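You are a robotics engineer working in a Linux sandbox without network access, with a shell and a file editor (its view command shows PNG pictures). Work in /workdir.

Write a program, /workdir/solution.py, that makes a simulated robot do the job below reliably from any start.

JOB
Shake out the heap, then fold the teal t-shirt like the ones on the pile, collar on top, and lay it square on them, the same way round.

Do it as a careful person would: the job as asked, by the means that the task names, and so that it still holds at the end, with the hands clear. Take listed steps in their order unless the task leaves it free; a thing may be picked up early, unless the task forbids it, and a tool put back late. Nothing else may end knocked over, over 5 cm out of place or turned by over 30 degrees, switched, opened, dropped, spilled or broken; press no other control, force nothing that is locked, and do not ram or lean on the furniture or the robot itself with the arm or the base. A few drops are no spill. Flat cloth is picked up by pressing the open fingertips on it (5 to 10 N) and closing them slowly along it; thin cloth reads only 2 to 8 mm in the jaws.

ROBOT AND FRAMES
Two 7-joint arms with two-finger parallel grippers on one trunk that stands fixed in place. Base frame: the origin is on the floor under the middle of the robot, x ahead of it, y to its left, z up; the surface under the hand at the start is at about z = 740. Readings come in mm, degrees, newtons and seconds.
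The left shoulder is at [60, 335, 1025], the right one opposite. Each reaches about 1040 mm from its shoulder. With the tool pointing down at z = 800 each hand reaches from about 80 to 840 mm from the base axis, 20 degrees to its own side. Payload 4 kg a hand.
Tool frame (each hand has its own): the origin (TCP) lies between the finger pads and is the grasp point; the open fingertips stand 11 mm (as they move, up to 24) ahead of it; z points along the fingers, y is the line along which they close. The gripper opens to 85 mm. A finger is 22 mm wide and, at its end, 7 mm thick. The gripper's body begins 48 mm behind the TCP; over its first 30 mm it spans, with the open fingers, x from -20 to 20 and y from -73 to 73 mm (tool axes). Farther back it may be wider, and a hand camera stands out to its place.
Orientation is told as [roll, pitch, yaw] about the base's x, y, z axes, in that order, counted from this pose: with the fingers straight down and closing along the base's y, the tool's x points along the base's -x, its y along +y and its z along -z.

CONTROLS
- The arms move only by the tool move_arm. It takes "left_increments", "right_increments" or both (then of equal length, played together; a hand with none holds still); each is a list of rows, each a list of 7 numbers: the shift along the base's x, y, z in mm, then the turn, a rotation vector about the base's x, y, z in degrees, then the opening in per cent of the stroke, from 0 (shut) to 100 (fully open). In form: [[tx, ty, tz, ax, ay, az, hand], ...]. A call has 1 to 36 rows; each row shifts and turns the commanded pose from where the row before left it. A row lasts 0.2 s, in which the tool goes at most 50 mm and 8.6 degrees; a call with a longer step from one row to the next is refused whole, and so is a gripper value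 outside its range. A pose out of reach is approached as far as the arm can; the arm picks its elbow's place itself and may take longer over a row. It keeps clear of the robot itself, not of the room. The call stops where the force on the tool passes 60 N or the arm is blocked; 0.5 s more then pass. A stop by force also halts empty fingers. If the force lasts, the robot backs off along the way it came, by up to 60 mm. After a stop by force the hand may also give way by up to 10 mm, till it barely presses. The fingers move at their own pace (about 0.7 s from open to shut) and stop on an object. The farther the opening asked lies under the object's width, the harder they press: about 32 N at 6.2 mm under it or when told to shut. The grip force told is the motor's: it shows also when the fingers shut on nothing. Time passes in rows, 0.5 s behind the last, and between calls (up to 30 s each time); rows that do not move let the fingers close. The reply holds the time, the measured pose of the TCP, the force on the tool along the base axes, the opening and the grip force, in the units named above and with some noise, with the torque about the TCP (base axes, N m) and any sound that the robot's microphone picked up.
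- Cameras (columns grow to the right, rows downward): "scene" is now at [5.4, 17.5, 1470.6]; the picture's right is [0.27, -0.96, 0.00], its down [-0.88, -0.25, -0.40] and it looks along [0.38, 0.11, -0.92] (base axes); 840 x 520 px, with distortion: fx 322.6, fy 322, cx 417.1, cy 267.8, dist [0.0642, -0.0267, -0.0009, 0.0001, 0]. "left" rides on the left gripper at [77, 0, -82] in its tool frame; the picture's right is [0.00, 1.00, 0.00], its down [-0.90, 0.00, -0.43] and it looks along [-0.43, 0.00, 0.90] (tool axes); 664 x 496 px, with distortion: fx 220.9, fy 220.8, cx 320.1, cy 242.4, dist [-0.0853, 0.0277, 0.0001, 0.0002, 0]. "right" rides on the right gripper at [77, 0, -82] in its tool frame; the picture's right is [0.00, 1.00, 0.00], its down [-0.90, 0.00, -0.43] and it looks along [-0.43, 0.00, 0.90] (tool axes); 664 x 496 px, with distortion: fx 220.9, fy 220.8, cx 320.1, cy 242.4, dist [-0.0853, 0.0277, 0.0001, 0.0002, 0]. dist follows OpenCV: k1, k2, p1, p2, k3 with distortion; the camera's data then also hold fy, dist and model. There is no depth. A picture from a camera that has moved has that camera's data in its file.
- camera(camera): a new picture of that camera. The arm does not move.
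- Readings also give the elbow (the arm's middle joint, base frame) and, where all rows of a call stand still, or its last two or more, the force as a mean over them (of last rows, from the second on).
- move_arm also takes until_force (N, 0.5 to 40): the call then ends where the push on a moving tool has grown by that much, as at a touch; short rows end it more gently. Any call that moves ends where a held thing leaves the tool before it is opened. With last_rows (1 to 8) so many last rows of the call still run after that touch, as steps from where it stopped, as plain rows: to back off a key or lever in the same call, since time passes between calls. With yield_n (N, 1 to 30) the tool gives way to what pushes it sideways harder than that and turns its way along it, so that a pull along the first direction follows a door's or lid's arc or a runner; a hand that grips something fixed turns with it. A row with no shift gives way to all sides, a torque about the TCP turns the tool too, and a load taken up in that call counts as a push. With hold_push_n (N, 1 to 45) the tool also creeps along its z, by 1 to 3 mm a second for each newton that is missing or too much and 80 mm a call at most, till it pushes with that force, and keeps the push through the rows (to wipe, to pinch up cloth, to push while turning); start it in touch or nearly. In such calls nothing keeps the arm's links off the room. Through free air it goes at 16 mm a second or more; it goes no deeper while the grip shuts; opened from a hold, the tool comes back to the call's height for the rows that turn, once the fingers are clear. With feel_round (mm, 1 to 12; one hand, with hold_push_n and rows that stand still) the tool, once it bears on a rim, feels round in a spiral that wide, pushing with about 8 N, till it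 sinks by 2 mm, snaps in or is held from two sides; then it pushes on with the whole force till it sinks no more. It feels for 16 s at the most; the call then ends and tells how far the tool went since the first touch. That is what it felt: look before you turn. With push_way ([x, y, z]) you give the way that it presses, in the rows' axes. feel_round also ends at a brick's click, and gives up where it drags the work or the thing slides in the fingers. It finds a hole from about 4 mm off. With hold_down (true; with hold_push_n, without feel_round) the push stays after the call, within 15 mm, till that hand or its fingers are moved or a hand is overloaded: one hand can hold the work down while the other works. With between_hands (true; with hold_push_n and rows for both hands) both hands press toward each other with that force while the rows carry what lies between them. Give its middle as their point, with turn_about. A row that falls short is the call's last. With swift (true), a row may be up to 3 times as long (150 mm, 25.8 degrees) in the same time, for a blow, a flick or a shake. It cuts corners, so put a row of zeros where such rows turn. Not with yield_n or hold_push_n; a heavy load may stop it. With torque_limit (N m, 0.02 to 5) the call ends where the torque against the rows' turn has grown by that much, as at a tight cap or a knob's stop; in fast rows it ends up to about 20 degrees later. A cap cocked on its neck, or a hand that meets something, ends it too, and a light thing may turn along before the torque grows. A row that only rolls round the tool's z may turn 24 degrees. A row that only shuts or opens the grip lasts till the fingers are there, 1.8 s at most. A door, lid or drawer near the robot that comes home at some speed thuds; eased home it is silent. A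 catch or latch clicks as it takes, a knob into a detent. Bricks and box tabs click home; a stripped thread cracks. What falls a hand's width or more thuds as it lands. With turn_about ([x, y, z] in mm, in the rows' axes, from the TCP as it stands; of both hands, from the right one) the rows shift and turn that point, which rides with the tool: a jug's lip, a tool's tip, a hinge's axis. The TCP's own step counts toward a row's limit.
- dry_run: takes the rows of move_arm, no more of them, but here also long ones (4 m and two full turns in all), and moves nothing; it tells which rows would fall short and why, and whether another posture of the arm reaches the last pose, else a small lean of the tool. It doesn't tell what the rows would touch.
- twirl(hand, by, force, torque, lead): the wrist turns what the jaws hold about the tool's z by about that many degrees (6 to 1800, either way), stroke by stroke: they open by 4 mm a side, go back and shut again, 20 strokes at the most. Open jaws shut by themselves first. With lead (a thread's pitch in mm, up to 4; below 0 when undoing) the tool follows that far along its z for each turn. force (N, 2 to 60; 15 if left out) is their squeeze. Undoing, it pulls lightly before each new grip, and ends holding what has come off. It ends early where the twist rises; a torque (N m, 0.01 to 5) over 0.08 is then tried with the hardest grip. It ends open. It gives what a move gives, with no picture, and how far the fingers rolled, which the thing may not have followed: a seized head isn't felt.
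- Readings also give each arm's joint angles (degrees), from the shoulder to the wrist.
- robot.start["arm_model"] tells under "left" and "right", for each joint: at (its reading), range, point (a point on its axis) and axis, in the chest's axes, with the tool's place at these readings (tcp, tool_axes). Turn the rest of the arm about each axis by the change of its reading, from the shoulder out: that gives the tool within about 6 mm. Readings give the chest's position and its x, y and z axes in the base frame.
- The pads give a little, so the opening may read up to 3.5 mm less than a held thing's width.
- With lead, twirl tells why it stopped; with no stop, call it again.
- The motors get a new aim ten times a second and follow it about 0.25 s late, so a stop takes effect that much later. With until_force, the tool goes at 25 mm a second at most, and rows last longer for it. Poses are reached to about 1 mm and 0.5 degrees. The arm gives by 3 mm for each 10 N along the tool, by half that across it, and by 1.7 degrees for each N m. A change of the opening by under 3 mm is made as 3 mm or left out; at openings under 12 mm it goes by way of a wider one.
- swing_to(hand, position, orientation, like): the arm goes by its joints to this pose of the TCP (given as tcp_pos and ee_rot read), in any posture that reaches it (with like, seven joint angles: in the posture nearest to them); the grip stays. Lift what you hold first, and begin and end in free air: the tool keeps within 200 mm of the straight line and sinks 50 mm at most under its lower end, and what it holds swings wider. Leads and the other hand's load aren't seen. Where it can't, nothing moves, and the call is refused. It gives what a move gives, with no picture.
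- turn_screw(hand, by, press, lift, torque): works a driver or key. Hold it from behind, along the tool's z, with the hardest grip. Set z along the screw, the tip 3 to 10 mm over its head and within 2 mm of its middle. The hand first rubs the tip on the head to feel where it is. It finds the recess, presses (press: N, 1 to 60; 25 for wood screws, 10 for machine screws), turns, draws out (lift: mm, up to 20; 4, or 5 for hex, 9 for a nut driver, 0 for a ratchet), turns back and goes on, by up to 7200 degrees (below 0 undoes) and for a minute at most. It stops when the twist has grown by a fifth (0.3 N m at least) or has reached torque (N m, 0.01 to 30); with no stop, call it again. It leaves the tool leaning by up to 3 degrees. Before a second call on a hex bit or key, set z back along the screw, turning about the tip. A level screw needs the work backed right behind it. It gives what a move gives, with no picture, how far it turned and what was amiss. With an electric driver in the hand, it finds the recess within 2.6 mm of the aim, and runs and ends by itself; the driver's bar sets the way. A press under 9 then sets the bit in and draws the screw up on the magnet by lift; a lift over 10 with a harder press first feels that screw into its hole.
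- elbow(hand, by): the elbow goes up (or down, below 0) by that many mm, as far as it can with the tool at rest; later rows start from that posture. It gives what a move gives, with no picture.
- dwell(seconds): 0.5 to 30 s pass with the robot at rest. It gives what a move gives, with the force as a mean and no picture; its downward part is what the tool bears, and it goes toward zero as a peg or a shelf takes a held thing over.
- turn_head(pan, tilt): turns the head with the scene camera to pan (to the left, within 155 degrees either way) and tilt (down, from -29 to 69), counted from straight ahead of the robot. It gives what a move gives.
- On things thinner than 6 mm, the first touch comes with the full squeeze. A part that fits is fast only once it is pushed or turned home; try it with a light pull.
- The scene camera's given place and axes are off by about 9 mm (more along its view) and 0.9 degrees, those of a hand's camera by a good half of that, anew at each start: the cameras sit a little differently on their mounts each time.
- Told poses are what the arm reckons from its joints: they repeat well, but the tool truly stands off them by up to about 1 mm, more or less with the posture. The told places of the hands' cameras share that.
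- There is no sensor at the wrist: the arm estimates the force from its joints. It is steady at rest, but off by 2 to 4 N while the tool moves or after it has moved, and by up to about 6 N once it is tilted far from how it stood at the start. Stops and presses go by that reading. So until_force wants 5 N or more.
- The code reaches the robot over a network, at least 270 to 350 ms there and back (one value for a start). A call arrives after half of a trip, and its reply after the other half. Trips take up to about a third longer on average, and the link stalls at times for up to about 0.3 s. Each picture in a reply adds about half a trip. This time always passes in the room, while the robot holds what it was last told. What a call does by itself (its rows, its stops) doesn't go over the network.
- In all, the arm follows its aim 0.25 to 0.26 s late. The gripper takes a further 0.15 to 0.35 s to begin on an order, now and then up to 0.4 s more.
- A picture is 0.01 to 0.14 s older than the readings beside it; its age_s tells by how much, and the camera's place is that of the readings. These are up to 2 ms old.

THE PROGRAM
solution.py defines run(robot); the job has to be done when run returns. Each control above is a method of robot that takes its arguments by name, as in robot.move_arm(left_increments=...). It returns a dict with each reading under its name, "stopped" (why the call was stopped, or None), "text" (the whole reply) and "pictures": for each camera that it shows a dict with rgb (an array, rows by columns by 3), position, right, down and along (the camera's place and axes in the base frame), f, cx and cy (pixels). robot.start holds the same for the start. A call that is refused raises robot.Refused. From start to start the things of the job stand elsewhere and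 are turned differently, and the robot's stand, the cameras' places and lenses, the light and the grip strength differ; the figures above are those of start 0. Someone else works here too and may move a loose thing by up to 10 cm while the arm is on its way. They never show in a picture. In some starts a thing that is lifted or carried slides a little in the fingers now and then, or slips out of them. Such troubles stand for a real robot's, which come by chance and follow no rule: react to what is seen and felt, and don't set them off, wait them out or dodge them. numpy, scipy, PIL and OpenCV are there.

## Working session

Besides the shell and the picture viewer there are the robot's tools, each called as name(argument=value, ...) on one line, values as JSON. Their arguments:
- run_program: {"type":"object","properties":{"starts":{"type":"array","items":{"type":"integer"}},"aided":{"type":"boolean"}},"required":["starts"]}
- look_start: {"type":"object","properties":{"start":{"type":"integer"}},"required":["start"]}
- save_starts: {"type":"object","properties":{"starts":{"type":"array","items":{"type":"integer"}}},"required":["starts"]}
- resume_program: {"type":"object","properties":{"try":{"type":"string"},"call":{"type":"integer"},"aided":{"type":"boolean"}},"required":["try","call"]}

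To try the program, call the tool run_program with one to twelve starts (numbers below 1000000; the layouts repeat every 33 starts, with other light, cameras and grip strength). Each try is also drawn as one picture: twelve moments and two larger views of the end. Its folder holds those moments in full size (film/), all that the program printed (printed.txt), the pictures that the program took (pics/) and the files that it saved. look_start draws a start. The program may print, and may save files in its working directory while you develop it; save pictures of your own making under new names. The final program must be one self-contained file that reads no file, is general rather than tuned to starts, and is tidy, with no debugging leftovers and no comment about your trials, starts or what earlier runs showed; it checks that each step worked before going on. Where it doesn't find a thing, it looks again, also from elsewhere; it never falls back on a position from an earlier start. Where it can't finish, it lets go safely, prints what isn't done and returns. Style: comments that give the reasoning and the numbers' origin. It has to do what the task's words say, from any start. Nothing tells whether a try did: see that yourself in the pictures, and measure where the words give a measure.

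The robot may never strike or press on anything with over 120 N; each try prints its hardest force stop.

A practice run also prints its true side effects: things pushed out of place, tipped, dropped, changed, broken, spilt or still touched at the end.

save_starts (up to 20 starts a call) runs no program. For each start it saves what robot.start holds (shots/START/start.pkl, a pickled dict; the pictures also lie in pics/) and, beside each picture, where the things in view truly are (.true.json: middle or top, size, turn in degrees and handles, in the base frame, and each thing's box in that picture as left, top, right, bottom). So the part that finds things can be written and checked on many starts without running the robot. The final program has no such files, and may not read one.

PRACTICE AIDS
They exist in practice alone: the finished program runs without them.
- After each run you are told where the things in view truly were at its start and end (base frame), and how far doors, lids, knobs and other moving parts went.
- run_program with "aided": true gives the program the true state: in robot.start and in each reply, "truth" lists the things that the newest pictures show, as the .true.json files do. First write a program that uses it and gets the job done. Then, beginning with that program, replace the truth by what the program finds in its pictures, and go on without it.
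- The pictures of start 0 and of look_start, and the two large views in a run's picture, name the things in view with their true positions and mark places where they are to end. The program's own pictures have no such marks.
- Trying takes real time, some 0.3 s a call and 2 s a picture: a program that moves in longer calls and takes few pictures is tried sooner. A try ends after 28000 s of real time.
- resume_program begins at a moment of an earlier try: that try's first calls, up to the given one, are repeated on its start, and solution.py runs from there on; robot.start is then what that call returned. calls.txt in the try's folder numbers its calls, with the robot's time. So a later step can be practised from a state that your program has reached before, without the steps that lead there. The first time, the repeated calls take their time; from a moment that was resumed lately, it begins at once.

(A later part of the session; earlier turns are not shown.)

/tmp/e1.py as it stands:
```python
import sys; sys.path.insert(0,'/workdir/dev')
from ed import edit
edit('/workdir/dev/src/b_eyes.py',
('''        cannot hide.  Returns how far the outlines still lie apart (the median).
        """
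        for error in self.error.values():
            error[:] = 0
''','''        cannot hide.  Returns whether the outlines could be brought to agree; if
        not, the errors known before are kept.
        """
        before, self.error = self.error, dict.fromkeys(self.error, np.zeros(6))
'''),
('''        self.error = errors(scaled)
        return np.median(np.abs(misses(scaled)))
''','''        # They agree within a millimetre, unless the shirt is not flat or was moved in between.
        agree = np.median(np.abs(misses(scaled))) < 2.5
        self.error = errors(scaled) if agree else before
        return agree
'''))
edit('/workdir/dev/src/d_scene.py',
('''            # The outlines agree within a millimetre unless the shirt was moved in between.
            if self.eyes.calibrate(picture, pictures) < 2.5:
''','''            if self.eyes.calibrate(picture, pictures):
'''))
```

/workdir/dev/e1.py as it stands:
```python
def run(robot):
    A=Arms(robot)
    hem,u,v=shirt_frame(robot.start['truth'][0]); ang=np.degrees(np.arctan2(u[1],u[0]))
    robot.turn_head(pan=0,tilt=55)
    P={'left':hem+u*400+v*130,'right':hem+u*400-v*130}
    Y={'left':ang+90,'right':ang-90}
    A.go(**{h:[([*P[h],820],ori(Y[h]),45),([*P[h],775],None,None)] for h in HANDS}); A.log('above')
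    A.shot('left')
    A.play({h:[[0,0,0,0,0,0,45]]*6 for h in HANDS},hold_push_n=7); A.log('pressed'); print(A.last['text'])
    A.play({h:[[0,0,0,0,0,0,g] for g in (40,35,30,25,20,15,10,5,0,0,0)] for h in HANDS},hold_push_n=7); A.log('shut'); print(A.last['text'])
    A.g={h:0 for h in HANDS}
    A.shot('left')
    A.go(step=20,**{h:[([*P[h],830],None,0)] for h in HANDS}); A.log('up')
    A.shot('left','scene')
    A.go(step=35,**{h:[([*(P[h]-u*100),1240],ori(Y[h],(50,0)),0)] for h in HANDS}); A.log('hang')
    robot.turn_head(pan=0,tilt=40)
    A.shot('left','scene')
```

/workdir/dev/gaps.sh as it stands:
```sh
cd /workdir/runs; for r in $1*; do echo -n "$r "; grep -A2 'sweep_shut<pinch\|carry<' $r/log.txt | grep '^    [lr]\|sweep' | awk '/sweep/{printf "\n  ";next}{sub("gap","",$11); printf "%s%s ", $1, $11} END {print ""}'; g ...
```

View /workdir/dev/s.jpg

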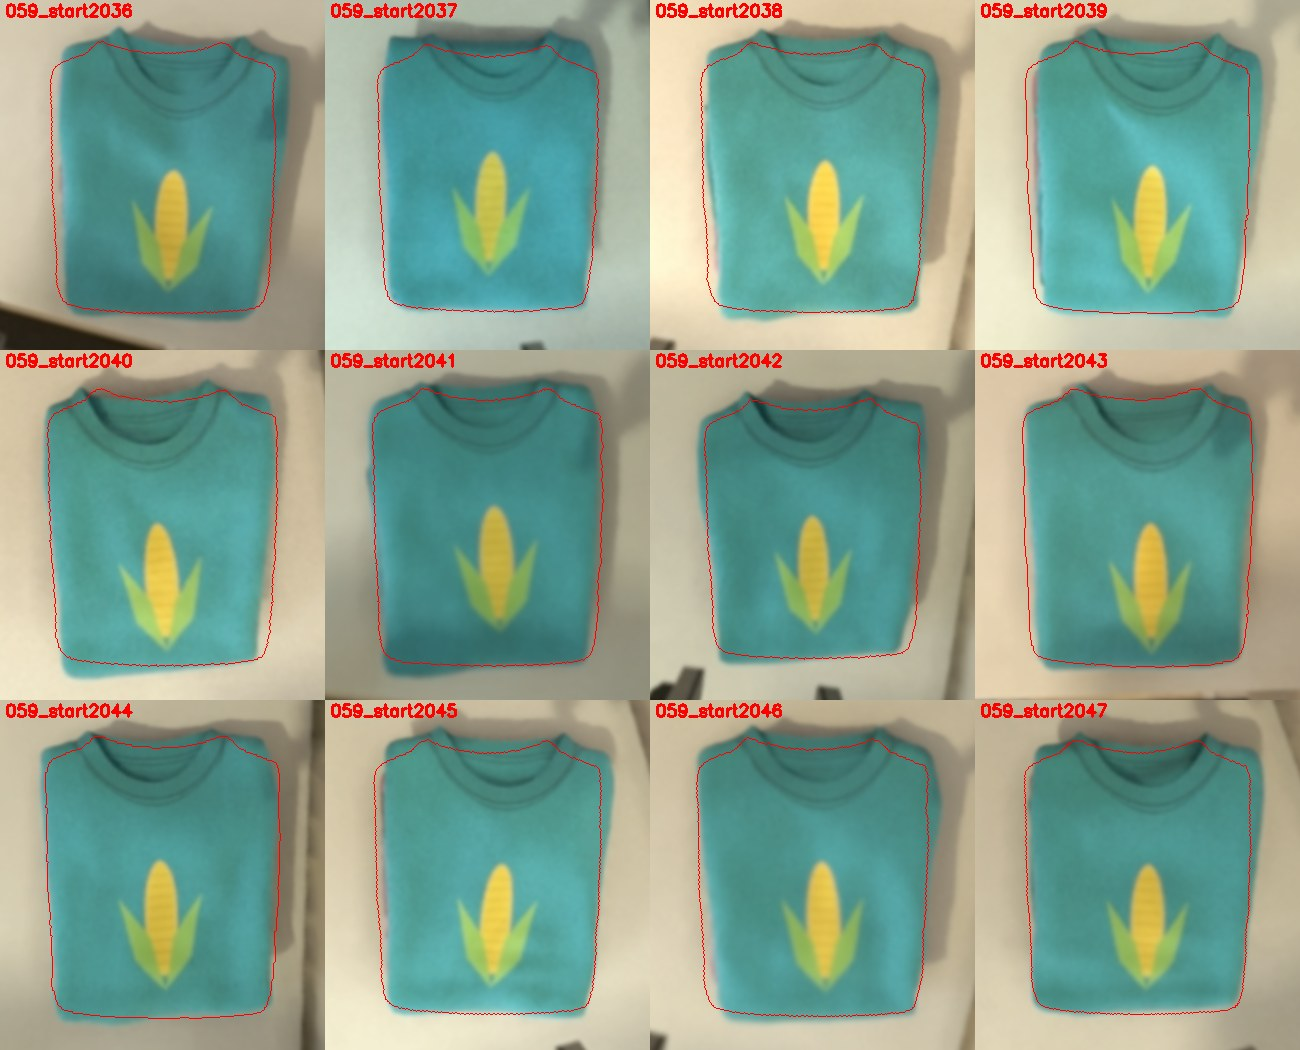

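View /workdir/runs/059_start2040/film.png

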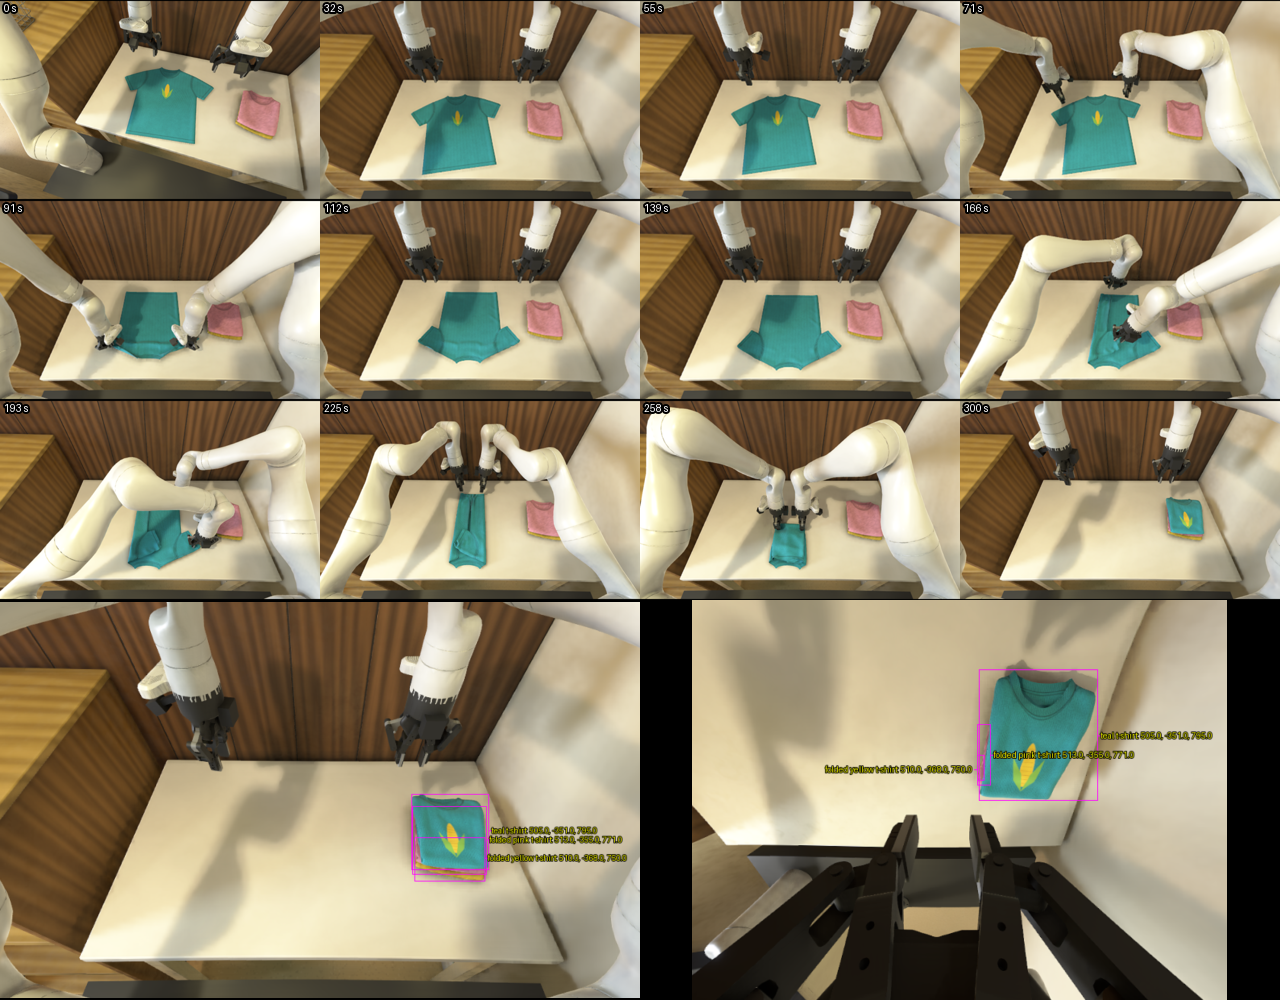

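```bash
cd /workdir/dev; sed -i "s#'/workdir/dev/src/#'src/#" /tmp/e1.py; python3 /tmp/e1.py; diff -r src old/v057; cat wrap.py; cat mk_r1.py; cat sq.py; ls ../runs | grep ^058
```

```text
diff -r src/b_eyes.py old/v057/b_eyes.py
198,199c198
<         cannot hide.  Returns whether the outlines could be brought to agree; if
<         not, the errors known before are kept.
---
>         cannot hide.  Returns how far the outlines still lie apart (the median).
201c200,201
<         before, self.error = self.error, dict.fromkeys(self.error, np.zeros(6))
---
>         for error in self.error.values():
>             error[:] = 0
231,234c231,232
<         # They agree within a millimetre, unless the shirt is not flat or was moved in between.
<         agree = np.median(np.abs(misses(scaled))) < 2.5
<         self.error = errors(scaled) if agree else before
<         return agree
---
>         self.error = errors(scaled)
>         return np.median(np.abs(misses(scaled)))
diff -r src/d_scene.py old/v057/d_scene.py
31c31,32
<             if self.eyes.calibrate(picture, pictures):
---
>             # The outlines agree within a millimetre unless the shirt was moved in between.
>             if self.eyes.calibrate(picture, pictures) < 2.5:
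Only in old/v057: solution.final


# ======================================================= practice wrapper
import time as _time, pickle as _pickle, traceback as _tb, sys as _sys
_LOG=open('log.txt','w'); _T0=_time.time()
def log(*a): print(*a,file=_LOG,flush=True)
def _r(x,n=0): 
    x=np.round(np.array(x,float),n); return (x if n else x.astype(int)).tolist()
class Enough(Exception): pass
class Spy:
    over=False
    def __init__(s,robot): s._r=robot; s.start=robot.start; s.Refused=robot.Refused; s.truth=None; s.n=CFG.get('call',0); s.minel=0
    def __getattr__(s,name):
        f=getattr(s._r,name)
        def call(**kw):
            fr=_sys._getframe(1); st=[]
            while fr and len(st)<5:
                if fr.f_code.co_name not in('play','<lambda>','<listcomp>','<dictcomp>','wrapped'): st.append(fr.f_code.co_name)
                fr=fr.f_back
            if s.n-CFG.get('call',0)>=CFG.get('most',330) and not(s.over and name=='camera'): s.over=True; raise Enough()
            l=f(**kw); s.n+=1
            if l.get('truth'): s.truth={t['name']:t for t in l['truth']}
            head=f"#{s.n} {l.get('clock',0):.0f}s {_time.time()-_T0:.0f}r {name} {'<'.join(st[:3])} {kw.get('camera','')} {l.get('stopped') or ''}"
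            if name=='camera':
                t=(s.truth or {}).get('teal t-shirt') if l.get('truth') else None
                log(head,*([[_r(c) for c in t['own_corners']],'neck',_r(t['neck']),'c',_r(t['centre']),'top',t['top_z'],'open',t['lies_open']] if t else []))
            else:
                log(head,*[f"\n    {h[0]} p{_r(l[h+'_tcp_pos'])} r{_r(l[h+'_ee_rot'])} f{_r(l[h+'_force'])} gap{l[h+'_finger_gap']} gf{l[h+'_grasp_force']:.0f} j{_r(l[h+'_joint angles'])} el{_r(l[h+'_elbow'])}" for h in HANDS if name!='move_arm' or h+'_increments' in kw])
                s.minel=min(s.minel,l['right_elbow'][1]) if s.n>8 else 0
            return l
        return call
def _hook(cls,name,after):
    f=getattr(cls,name)
    def wrapped(self,*a,**k):
        r=f(self,*a,**k); after(self,r,*a); return r
    setattr(cls,name,wrapped)
def _both(*a): print(*a); log(*a)
_hook(Scene,'find_shirt',lambda j,r,*a:log(f'   shirt {_r(r.frame.origin)} {r.frame.angle:.1f} misfit {r.misfit:.0f} area {r.mask.sum()} up {r.face_up}'))
_hook(Eyes,'calibrate',lambda e,r,*a:log(f'   calib {r:.2f}',{k:_r(v,1) for k,v in e.error.items()}))
def _state(j,*a):
    p=j.pile; t=(j.robot.truth or {}).get('folded pink t-shirt')
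    log(f'pile {_r(p.frame.origin)} a{p.frame.angle:.1f} top{p.top:.0f} w{p.width:.0f} table {_r(j.table)}', f"true {_r(t['centre'])} {t['yaw']+90}" if t else '')
    _pickle.dump(dict(error={k:v.tolist() for k,v in j.eyes.error.items()},tint={k:list(map(float,v)) for k,v in j.eyes.tint.items()},table=list(map(float,j.table)),
        pile=[p.frame.origin.tolist(),float(p.frame.angle),float(p.top),float(p.width)]),open('state.pkl','wb'))
_hook(Scene,'survey',_state)
for _n in('draw_out','smooth','fold_side','fold_hem','lay_on_pile','let_go'):
    _hook(Job,_n,lambda j,r,*a,_n=_n:log(f'== {_n} done at call {j.arms.robot.n}, {j.arms.last["clock"]:.0f}s, {_time.time()-_T0:.0f}r'))
_hang=Job.hang
def _h(j,choose,*a,**k):
    log('== hang by',choose.__name__); _hang(j,choose,*a,**k)
Job.hang=_h
_print=print
def print(*a,**k):
    _print(*a,**k)
    if not k: _print('!!',*a,file=_LOG,flush=True)
def _both(*a): print(*a)
_run=run
def run(robot):
    spy=Spy(robot)
    if 'state' in CFG:
        def survey(c):
            S=CFG['state']; c.eyes.error={k:np.array(v) for k,v in S['error'].items()}; c.eyes.tint=S['tint']; c.table=Table(*S['table'])
            c.pile=Pile(Frame(np.array(S['pile'][0]),S['pile'][1]),*S['pile'][2:]); _state(c)
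        Scene.survey=survey
    if 'script' in CFG:
        j=Job(spy); j.scene.survey(); j.scene.survey=lambda:0; G=globals(); G.update(j=j,spy=spy)
        try: exec(CFG['script'],G)
        except (Failed,Blocked,robot.Refused,Enough) as why: print('Not done:',repr(why)); log(_tb.format_exc())
    else:
        try: _run(spy)
        except Enough: print('practice limit on calls reached')
    spy.camera(camera='scene'); log('right elbow min y',spy.minel)
import pickle,sys
cases=dict(a.split('=') for a in sys.argv[1:])
M={tuple(round(v) for v in pickle.load(open(f'/workdir/shots/{s}/start.pkl','rb'))['left_tcp_pos']):c for s,c in cases.items()}
assert len(M)==len(cases)
open('/workdir/dev/r1.py','w').write(f'M={M!r}\n'+open('/workdir/dev/heap0.py').read()+'''
case=min(M.items(),key=lambda kv:np.abs(np.subtract(kv[0],spy.start['left_tcp_pos'])).sum())[1]; print('case',case)
del j.scene.survey
_carry=Arms.carry; N={}
def carry(a,*steps,**k):
    name=_sys._getframe(1).f_code.co_name; N[name]=N.get(name,0)+1
    if case.count(':')==2:
        st,n,hand=case.split(':')
        if st==name and int(n)==N[name]:
            log('== slip'); hs=HANDS if hand=='both' else [hand]
            a.play({h:[[0]*6+[60]]*8 for h in hs}); a.play({h:[[0,0,10,0,0,0,60]]*2+[[0]*6+[0]]*6 for h in hs})
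    _carry(a,*steps,**k)
Arms.carry=carry
if case=='check':
    _check=Scene.check_on_pile
    def check(s):
        Scene.check_on_pile=_check; raise Failed('forced')
    Scene.check_on_pile=check
if case=='heap':
    make_heap(j); j.scene=Scene(spy,j.arms)
else:
    _survey=Scene.survey
    def survey(s): Scene.survey=_survey
    Scene.survey=survey
j.work()
''')
"""sq.py RUN[:a:b] ... : one row a run of small top views at find_shirt"""
exec(open('/workdir/dev/off.py').read())
import re
rows=[];W,H=(200,180);s=3.6;N=8
for a in sys.argv[1:]:
  g,*sel=a.split(':')
  for d in sorted(glob.glob(f'/workdir/runs/{g}*')):
    run=os.path.basename(d); E,S=eyes_of(run)
    cams=[l for l in open(d+'/log.txt') if re.match(r'#\d+ .* camera .* scene',l)]
    fs=sorted(glob.glob(d+'/pics/*_scene.png'))[-len(cams):]
    L=[(l.split()[0],f) for l,f in zip(cams,fs) if ('find_shirt' in l or 'take<sight<find_s' in l)]
    if sel: L=L[int(sel[0]):int(sel[1])]
    ims=[]; prev=None
    for n,f in L:
        c=pic(run,os.path.basename(f)[:3]); k=solid(E.view(c).teal)
        if prev is not None and (k^prev).sum()<.06*k.sum(): continue
        prev=k; top=E.top_view(c,744); im,mp=patch(top,Frame(np.array([510,10]),0),-H*s/2,H*s/2,-W*s/2,W*s/2,s/2)
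        g=np.median(top[k][:,1]); im=np.clip((cv2.resize(im,(W,H),interpolation=cv2.INTER_AREA).astype('f4')*(130/g)-130)*1.4+130,0,255).astype('u1')
        cv2.putText(im,f'{run[9:]} {n}',(5,H-6),0,.45,(0,0,255),1); ims.append(im)
    while len(ims)%N: ims.append(ims[0]*0)
    rows+=[np.hstack(ims[i:i+N]) for i in range(0,len(ims),N)]
cv2.imwrite('/workdir/dev/s.jpg',np.vstack(rows),[1,85])
058_start100
058_start101
058_start102
058_start103
058_start104
058_start105
058_start106
058_start107
058_start108
058_start109
```

```bash
cd /workdir/dev; cat heap0.py; for s in 100 101 102 103 104 105 106 107 108 109; do echo "--- $s $(head -1 ../runs/058_start$s/printed.txt)"; grep -E "^==|^!!|   shirt" ../runs/058_start$s/log.txt | awk '/shirt \[/{last=$0; next} {if(last)printf "[%s] ", last; last=""; print}' | sed -e 's/   shirt //' -e 's/area [0-9]* //' -e 's/ done at call/@/' -e 's/, [0-9]*s, [0-9]*r//' | cut -c1-110 | tr '\n' ';' | cut -c1-1500; echo; done; python3 sq.py 058_start100 058_start101 058_start102
```

```text
def make_heap(j):
    rs=np.random.RandomState(int(abs(spy.start['left_tcp_pos'][0])*10))
    j.arms.park(180); sh=j.scene.find_shirt(); uv=[rs.uniform(60,380),rs.uniform(-110,110)]; p=sh.frame.to_base(uv); h='left' if p[1]>0 else 'right'
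    j.pinch({h:Grip(p,unit(rs.uniform(50,130)),36,180)})
    now=j.arms.pose(h); j.arms.move({h:shifted(now,[0,0,60])},pace=21)
    j.arms.move({OTHER[h]:shifted(j.arms.parked(OTHER[h]),[0,-SIDE[h]*150,0])})
    xy=(rs.uniform(450,560),rs.uniform(-60,80)); j.arms.move({h:pose(xy,TABLE+480,now.yaw)},{h:pose(xy,TABLE+300,now.yaw+rs.uniform(-60,60))},{h:pose(xy,TABLE+150,now.yaw)})
    j.arms.release({h:np.zeros(2)},gap=50); j.arms.withdraw(); log('== heap at call',spy.n)
--- 100 case hang:3:right
!! case hang:3:right;[[229, 67] -2.0 misfit 2 up True] == hang by shoulder_grips;[[229, 67] -1.9 misfit 2 up True] == slip;!! Beginning again, as the right hand has lost the cloth.;== let_go@ 56;[[582, 139] 98.7 misfit 293 up False] == draw_out@ 78;[[651, 206] -100.7 misfit 319 up False] == hang by end_grips;[[375, -130] 59.3 misfit 144 up False] == draw_out@ 124;[[214, 280] -33.0 misfit 277 up True] == hang by end_grips;[[501, 270] -82.3 misfit 222 up True] == draw_out@ 169;[[189, 271] -28.0 misfit 296 up False] == hang by end_grips;[[510, -132] 102.6 misfit 164 up False] == draw_out@ 214;[[780, -134] 140.8 misfit 297 up False] == hang by end_grips;[[703, 72] -179.4 misfit 65 up False] == hang by hem_grips;[[232, 62] -2.0 misfit 65 up True] == hang by shoulder_grips;[[743, 81] -175.9 misfit 78 up False] == hang by hem_grips;[[242, 61] -0.2 misfit 64 up True] == hang by shoulder_grips;[[737, 84] -174.0 misfit 81 up False] == hang by hem_grips;[[241, 63] -2.8 misfit 63 up True] == hang by shoulder_grips;[[737, 76] -176.7 misfit 74 up False] == hang by hem_grips;[[236, 61] -2.7 misfit 69 up True] == draw_out@ 422;!! Beginning again, as the heap does not come open.;== let_go@ 428;[[686, 250] -102.0 misfit 341 up False] == draw_out@ 451;[[273, 24] 46.8 misfit 277 up False] == hang by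 end_grips;[[523, 247] -105.7 misfit 177 up False] == hang by shoulder_grips;[[702, 35] 170.2 misfit 122 up False] == hang by hem_grips;[[238, 61] -2.1 misfit 58 up True] == hang by shoulder_grips;[[7

--- 101 case fold_side:2:left
!! case fold_side:2:left;[[228, 32] 3.2 misfit 3 up True] == hang by shoulder_grips;[[707, -1] 179.8 misfit 10 up False] == smooth@ 94;[[684, -1] 179.9 misfit 6 up False] == slip;!! Beginning again, as the left hand has lost the cloth.;== let_go@ 119;[[689, 1] 179.3 misfit 156 up False] == draw_out@ 142;[[797, -166] 150.7 misfit 303 up False] == draw_out@ 164;[[217, 249] -29.2 misfit 278 up False] == hang by end_grips;[[97, 50] -7.5 misfit 267 up False] == draw_out@ 209;[[280, 311] -40.7 misfit 255 up False] == hang by end_grips;[[84, 68] -9.2 misfit 251 up False] == draw_out@ 254;[[474, 212] -67.3 misfit 227 up False] == hang by end_grips;[[46, 103] -29.8 misfit 361 up False] == draw_out@ 299;[[302, 316] -53.8 misfit 261 up False] == hang by end_grips;[[517, -209] 117.2 misfit 179 up False] == draw_out@ 345;[[571, 274] -150.0 misfit 350 up False] == draw_out@ 367;[[291, 313] -45.4 misfit 279 up False] == draw_out@ 389;[[227, 286] -40.2 misfit 299 up False] == draw_out@ 411;[[426, 99] -26.2 misfit 304 up False] == hang by end_grips;[[33, 97] -28.9 misfit 374 up False] == draw_out@ 457;[[841, -147] 158.2 misfit 333 up False] == draw_out@ 479;!! Beginning again, as the heap does not come open.;== let_go@ 485;[[825, -125] 140.3 misfit 269 up False] == draw_out@ 507;[[413, 86] -18.5 misfit 273 up True] == hang by end_grips;[[514, 178] -111.3 misfit 201 up False] == draw_out@ 552;[[277, 301] -41.2 misfit 273 up False] == hang by end_grips;[[666, -27] 173.4 misfit 148 up False] == 

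--- 102 case fold_side:4:left
!! case fold_side:4:left;[[270, -6] -1.1 misfit 3 up True] == hang by shoulder_grips;[[719, 1] 179.9 misfit 9 up False] == smooth@ 80;[[688, 3] -179.3 misfit 5 up False] == fold_side@ 102;[[690, 10] -179.5 misfit 5 up False] == slip;!! Beginning again, as the left hand has lost the cloth.;== let_go@ 127;[[267, 83] -25.0 misfit 181 up False] == draw_out@ 150;[[262, 305] -52.3 misfit 285 up False] == draw_out@ 172;[[810, -117] 157.3 misfit 318 up False] == hang by end_grips;[[500, 218] -99.7 misfit 176 up False] == draw_out@ 217;[[654, 90] 170.2 misfit 229 up False] == hang by end_grips;[[331, -209] 50.0 misfit 165 up True] == hang by shoulder_grips;[[737, 18] -176.3 misfit 74 up False] == hang by hem_grips;[[238, -6] -0.1 misfit 48 up True] == hang by shoulder_grips;[[685, 1] -179.7 misfit 16 up False] == smooth@ 415;[[672, 4] -179.3 misfit 14 up False] == fold_side@ 437;[[674, 10] -179.6 misfit 10 up False] == fold_side@ 460;[[673, 2] 179.4 misfit 10 up False] == fold_hem@ 480;[[672, 5] -179.8 misfit 10 up False] == lay_on_pile@ 502;!! The shirt lies folded on the pile, within 6 mm of edges and size.;

--- 103 case fold_hem:2:left
!! case fold_hem:2:left;[[218, -73] 1.5 misfit 2 up True] == hang by shoulder_grips;[[711, -3] 179.8 misfit 9 up False] == smooth@ 94;[[688, -1] -179.6 misfit 7 up False] == fold_side@ 116;[[691, -2] 179.7 misfit 7 up False] == fold_side@ 138;[[691, -3] 179.8 misfit 5 up False] == slip;!! Beginning again, as the left hand has lost the cloth.;== let_go@ 162;[[486, -349] 128.3 misfit 351 up False] == draw_out@ 184;[[241, 272] -35.6 misfit 284 up True] == hang by end_grips;[[338, 184] -54.3 misfit 145 up True] == draw_out@ 229;[[380, 328] -55.2 misfit 254 up False] == hang by end_grips;[[500, -165] 111.7 misfit 218 up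 False] == draw_out@ 274;[[305, -8] 47.0 misfit 321 up False] == hang by end_grips;[[701, -18] 176.9 misfit 103 up True] == hang by hem_grips;[[244, 3] 3.4 misfit 33 up False] == draw_out@ 342;[[356, 348] -51.5 misfit 254 up False] == hang by end_grips;[[344, 124] -43.2 misfit 217 up False] == draw_out@ 388;[[819, -190] 146.4 misfit 344 up False] == hang by end_grips;[[253, -159] 40.7 misfit 207 up False] == hang by shoulder_grips;[[717, 7] -177.8 misfit 28 up True] == draw_out@ 456;[[692, 3] 153.5 misfit 209 up False] == hang by end_grips;[[515, 192] -99.9 misfit 161 up True] == draw_out@ 501;[[687, 54] 160.7 misfit 248 up True] == hang by end_grips;[[687, 54] 160.7 misfit 248 up True] !! The shirt was moved or the fingers missed it; looking again.;[[715, -264] 110.2 misfit 328 up True] !! Beginning again, as the heap does not come open.;== let_go@ 544;[[516, -181]

--- 104 case lay_on_pile:4:left
!! case lay_on_pile:4:left;[[245, -19] 7.3 misfit 3 up True] == hang by shoulder_grips;[[712, 8] 178.8 misfit 9 up False] == smooth@ 93;[[691, 7] 178.8 misfit 7 up False] == fold_side@ 115;[[695, 9] 177.9 misfit 6 up False] == fold_side@ 137;[[694, 4] 177.4 misfit 8 up False] == fold_hem@ 158;[[696, 21] -179.8 misfit 11 up False] == slip;!! Beginning again, as the left hand has lost the cloth.;== let_go@ 180;[[488, 351] -109.5 misfit 344 up True] == draw_out@ 202;[[781, -159] 170.7 misfit 345 up True] == draw_out@ 223;[[449, 283] -119.2 misfit 365 up False] == draw_out@ 244;[[465, 286] -118.6 misfit 354 up False] == draw_out@ 265;[[157, 148] -20.3 misfit 361 up True] == draw_out@ 286;[[726, -337] 160.3 misfit 331 up False] == draw_out@ 307;[[401, 309] -93.0 misfit 365 up True] == draw_out@ 329;[[455, 93] -41.7 misfit 286 up False] == draw_out@ 351;[[794, -170] 146.6 misfit 334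 up False] == hang by end_grips;[[341, 19] 3.8 misfit 292 up False] == draw_out@ 396;[[191, 218] -31.6 misfit 251 up False] == draw_out@ 418;[[251, 301] -34.7 misfit 283 up False] == hang by end_grips;[[520, -171] 105.6 misfit 174 up False] == hang by shoulder_grips;[[713, 15] -178.7 misfit 19 up True] == draw_out@ 486;[[762, -181] 132.0 misfit 281 up False] == hang by end_grips;[[331, -195] 50.6 misfit 164 up True] == draw_out@ 531;!! Beginning again, as the heap does not come open.;== let_go@ 537;[[243, 305] -34.7 misfit 289 up False] == draw_out@ 559;[[353, 63] 9.1 misfit 190 up False] == hang by end_

--- 105 case lay_on_pile:5:right
!! case lay_on_pile:5:right;[[266, -21] -1.7 misfit 2 up True] == hang by shoulder_grips;[[715, -2] -180.0 misfit 9 up False] == smooth@ 95;[[688, -2] -179.7 misfit 5 up False] == fold_side@ 117;[[691, -1] 179.7 misfit 5 up False] == fold_side@ 139;[[691, -3] 179.8 misfit 6 up False] == fold_hem@ 160;[[694, 0] -179.9 misfit 8 up False] == slip;!! Beginning again, as the right hand has lost the cloth.;== let_go@ 185;[[556, -344] 117.2 misfit 344 up True] == draw_out@ 207;[[543, 30] 167.5 misfit 350 up True] == draw_out@ 229;[[407, 312] -101.0 misfit 305 up False] == draw_out@ 250;[[105, 34] 9.7 misfit 355 up False] == draw_out@ 272;[[460, 278] -118.7 misfit 347 up False] == draw_out@ 294;[[784, -151] 179.7 misfit 334 up False] == draw_out@ 315;[[445, 256] -122.6 misfit 353 up False] == draw_out@ 336;[[82, -73] 24.4 misfit 347 up False] == draw_out@ 357;[[673, -374] 157.9 misfit 354 up False] == draw_out@ 378;[[375, 264] -108.2 misfit 362 up False] == draw_out@ 400;[[108, 159] -51.0 misfit 351 up False] == draw_out@ 422;[[826, -53] 172.6 misfit 345 up False] == draw_out@ 444;[[773, -194] 129.5 misfit 282 up False] == hang by end_grips;[[528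, 183] -90.3 misfit 185 up False] == draw_out@ 489;[[560, 276] -82.8 misfit 204 up True] == hang by end_grips;[[532, 184] -101.4 misfit 148 up True] == hang by shoulder_grips;[[532, 184] -101.4 misfit 148 up True] !! Beginning again, as the heap does not come open.;== let_go@ 542;[[724, -1] 179.3 misfit 74 up False] == hang by hem_grips;[[250

--- 106 case check
!! case check;[[253, -23] -1.0 misfit 3 up True] == hang by shoulder_grips;[[721, -1] 179.8 misfit 8 up False] == smooth@ 78;[[692, 1] -179.6 misfit 5 up False] == fold_side@ 100;[[695, 3] 179.6 misfit 4 up False] == fold_side@ 122;[[695, 5] -179.8 misfit 5 up False] == fold_hem@ 142;[[695, 7] -179.0 misfit 6 up False] == lay_on_pile@ 164;!! Beginning again, as forced.;== let_go@ 170;[[403, -356] -98.6 misfit 255 up True] == draw_out@ 192;[[489, 299] -119.3 misfit 366 up False] == draw_out@ 214;[[714, -249] 116.6 misfit 342 up False] == draw_out@ 236;[[168, 246] -59.3 misfit 348 up False] == draw_out@ 257;[[293, 257] -91.6 misfit 386 up False] == draw_out@ 278;[[590, -436] 137.0 misfit 379 up False] == draw_out@ 299;[[371, 299] -99.9 misfit 376 up False] == draw_out@ 320;[[386, -445] 54.5 misfit 376 up False] == draw_out@ 341;[[301, 244] -43.8 misfit 356 up True] == draw_out@ 362;[[606, 41] 180.0 misfit 353 up False] == draw_out@ 383;[[523, 298] -117.5 misfit 368 up False] == draw_out@ 405;[[547, -18] 134.2 misfit 257 up False] == draw_out@ 427;[[774, 116] -146.4 misfit 263 up True] == hang by end_grips;[[772, 116] -146.1 misfit 264 up True] !! The shirt was moved or the fingers missed it; looking again.;[[503, 201] -93.0 misfit 178 up True] == draw_out@ 487;[[783, -195] 146.0 misfit 333 up False] == draw_out@ 509;[[712, -239] 120.6 misfit 284 up False] == draw_out@ 531;!! Beginning again, as the heap does not come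 open.;== let_go@ 537;[[184, 218] -21.3 misfit 278 up False] =

--- 107 case heap
!! case heap;[[230, 37] -3.9 misfit 3 up True] == heap at call 53;!! Not done: Failed('what is pink on the table does not look like a folded shirt');

--- 108 case lay_on_pile:3:both
!! case lay_on_pile:3:both;[[259, -30] 11.9 misfit 3 up True] == hang by shoulder_grips;[[716, 33] -179.6 misfit 10 up False] == smooth@ 81;[[693, 27] 180.0 misfit 6 up False] == fold_side@ 103;[[695, 33] 179.8 misfit 6 up False] == fold_side@ 125;[[695, 34] -179.4 misfit 5 up False] == fold_hem@ 146;[[693, 30] -179.7 misfit 8 up False] == slip;!! Beginning again, as the left hand has lost the cloth.;== let_go@ 165;[[188, 331] -85.7 misfit 358 up False] == draw_out@ 187;[[408, 98] -34.5 misfit 269 up False] !! The shirt was moved or the fingers missed it; looking again.;[[405, 95] -33.8 misfit 269 up False] == draw_out@ 221;[[422, 83] -26.3 misfit 247 up False] == draw_out@ 244;[[761, -173] 135.8 misfit 272 up False] == hang by end_grips;[[532, -165] 102.7 misfit 157 up True] == hang by shoulder_grips;[[715, 47] -177.5 misfit 45 up False] == hang by hem_grips;[[234, 26] 2.0 misfit 48 up True] == draw_out@ 337;[[810, -163] 147.0 misfit 346 up False] == hang by end_grips;[[811, -162] 147.1 misfit 346 up False] !! The shirt was moved or the fingers missed it; looking again.;[[364, 48] -4.1 misfit 279 up False] == draw_out@ 397;[[483, 186] -66.7 misfit 204 up True] == hang by end_grips;[[560, -67] 161.0 misfit 227 up True] == draw_out@ 443;[[444, -144] 37.9 misfit 335 up False] == hang by end_grips;[[300, 226] -47.5 misfit 180 up False] == draw_out@ 489;[[246, 257] -35.6 misfit 266 up True] == hang by end_grips;[[508, -176] 101.1 misfit 170 up True] == draw_out@ 534;[[795, -179] 

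--- 109 case heap
!! case heap;[[268, -46] 11.3 misfit 3 up True] == heap at call 52;[[189, -67] -12.4 misfit 369 up False] == draw_out@ 143;[[796, -69] 165.1 misfit 296 up False] == hang by end_grips;[[311, -206] 48.4 misfit 138 up False] == hang by shoulder_grips;[[310, -205] 48.4 misfit 138 up False] !! The shirt was moved or the fingers missed it; looking again.;[[305, -204] 47.0 misfit 140 up False] !! The shirt was moved or the fingers missed it; looking again.;[[303, -202] 46.4 misfit 140 up False] !! The shirt was moved or the fingers missed it; looking again.;[[303, -200] 46.3 misfit 140 up False] !! The shirt was moved or the fingers missed it; looking again.;!! Beginning again, as the fingers do not get hold of the shirt.;== let_go@ 234;[[300, -200] 45.7 misfit 141 up False] == hang by shoulder_grips;[[299, -200] 45.5 misfit 141 up False] !! The shirt was moved or the fingers missed it; looking again.;[[299, -199] 45.6 misfit 142 up False] !! The shirt was moved or the fingers missed it; looking again.;[[300, -199] 45.6 misfit 143 up False] !! The shirt was moved or the fingers missed it; looking again.;[[295, -197] 44.9 misfit 142 up False] !! The shirt was moved or the fingers missed it; looking again.;!! Beginning again, as the fingers do not get hold of the shirt.;== let_go@ 301;[[294, -195] 44.6 misfit 145 up False] == hang by shoulder_grips;[[292, -195] 44.2 misfit 143 up False] !! The shirt was moved or the fingers missed it; looking again.;[[288, -193] 43.7 misfit 144 up Fal
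```

View /workdir/dev/s.jpg

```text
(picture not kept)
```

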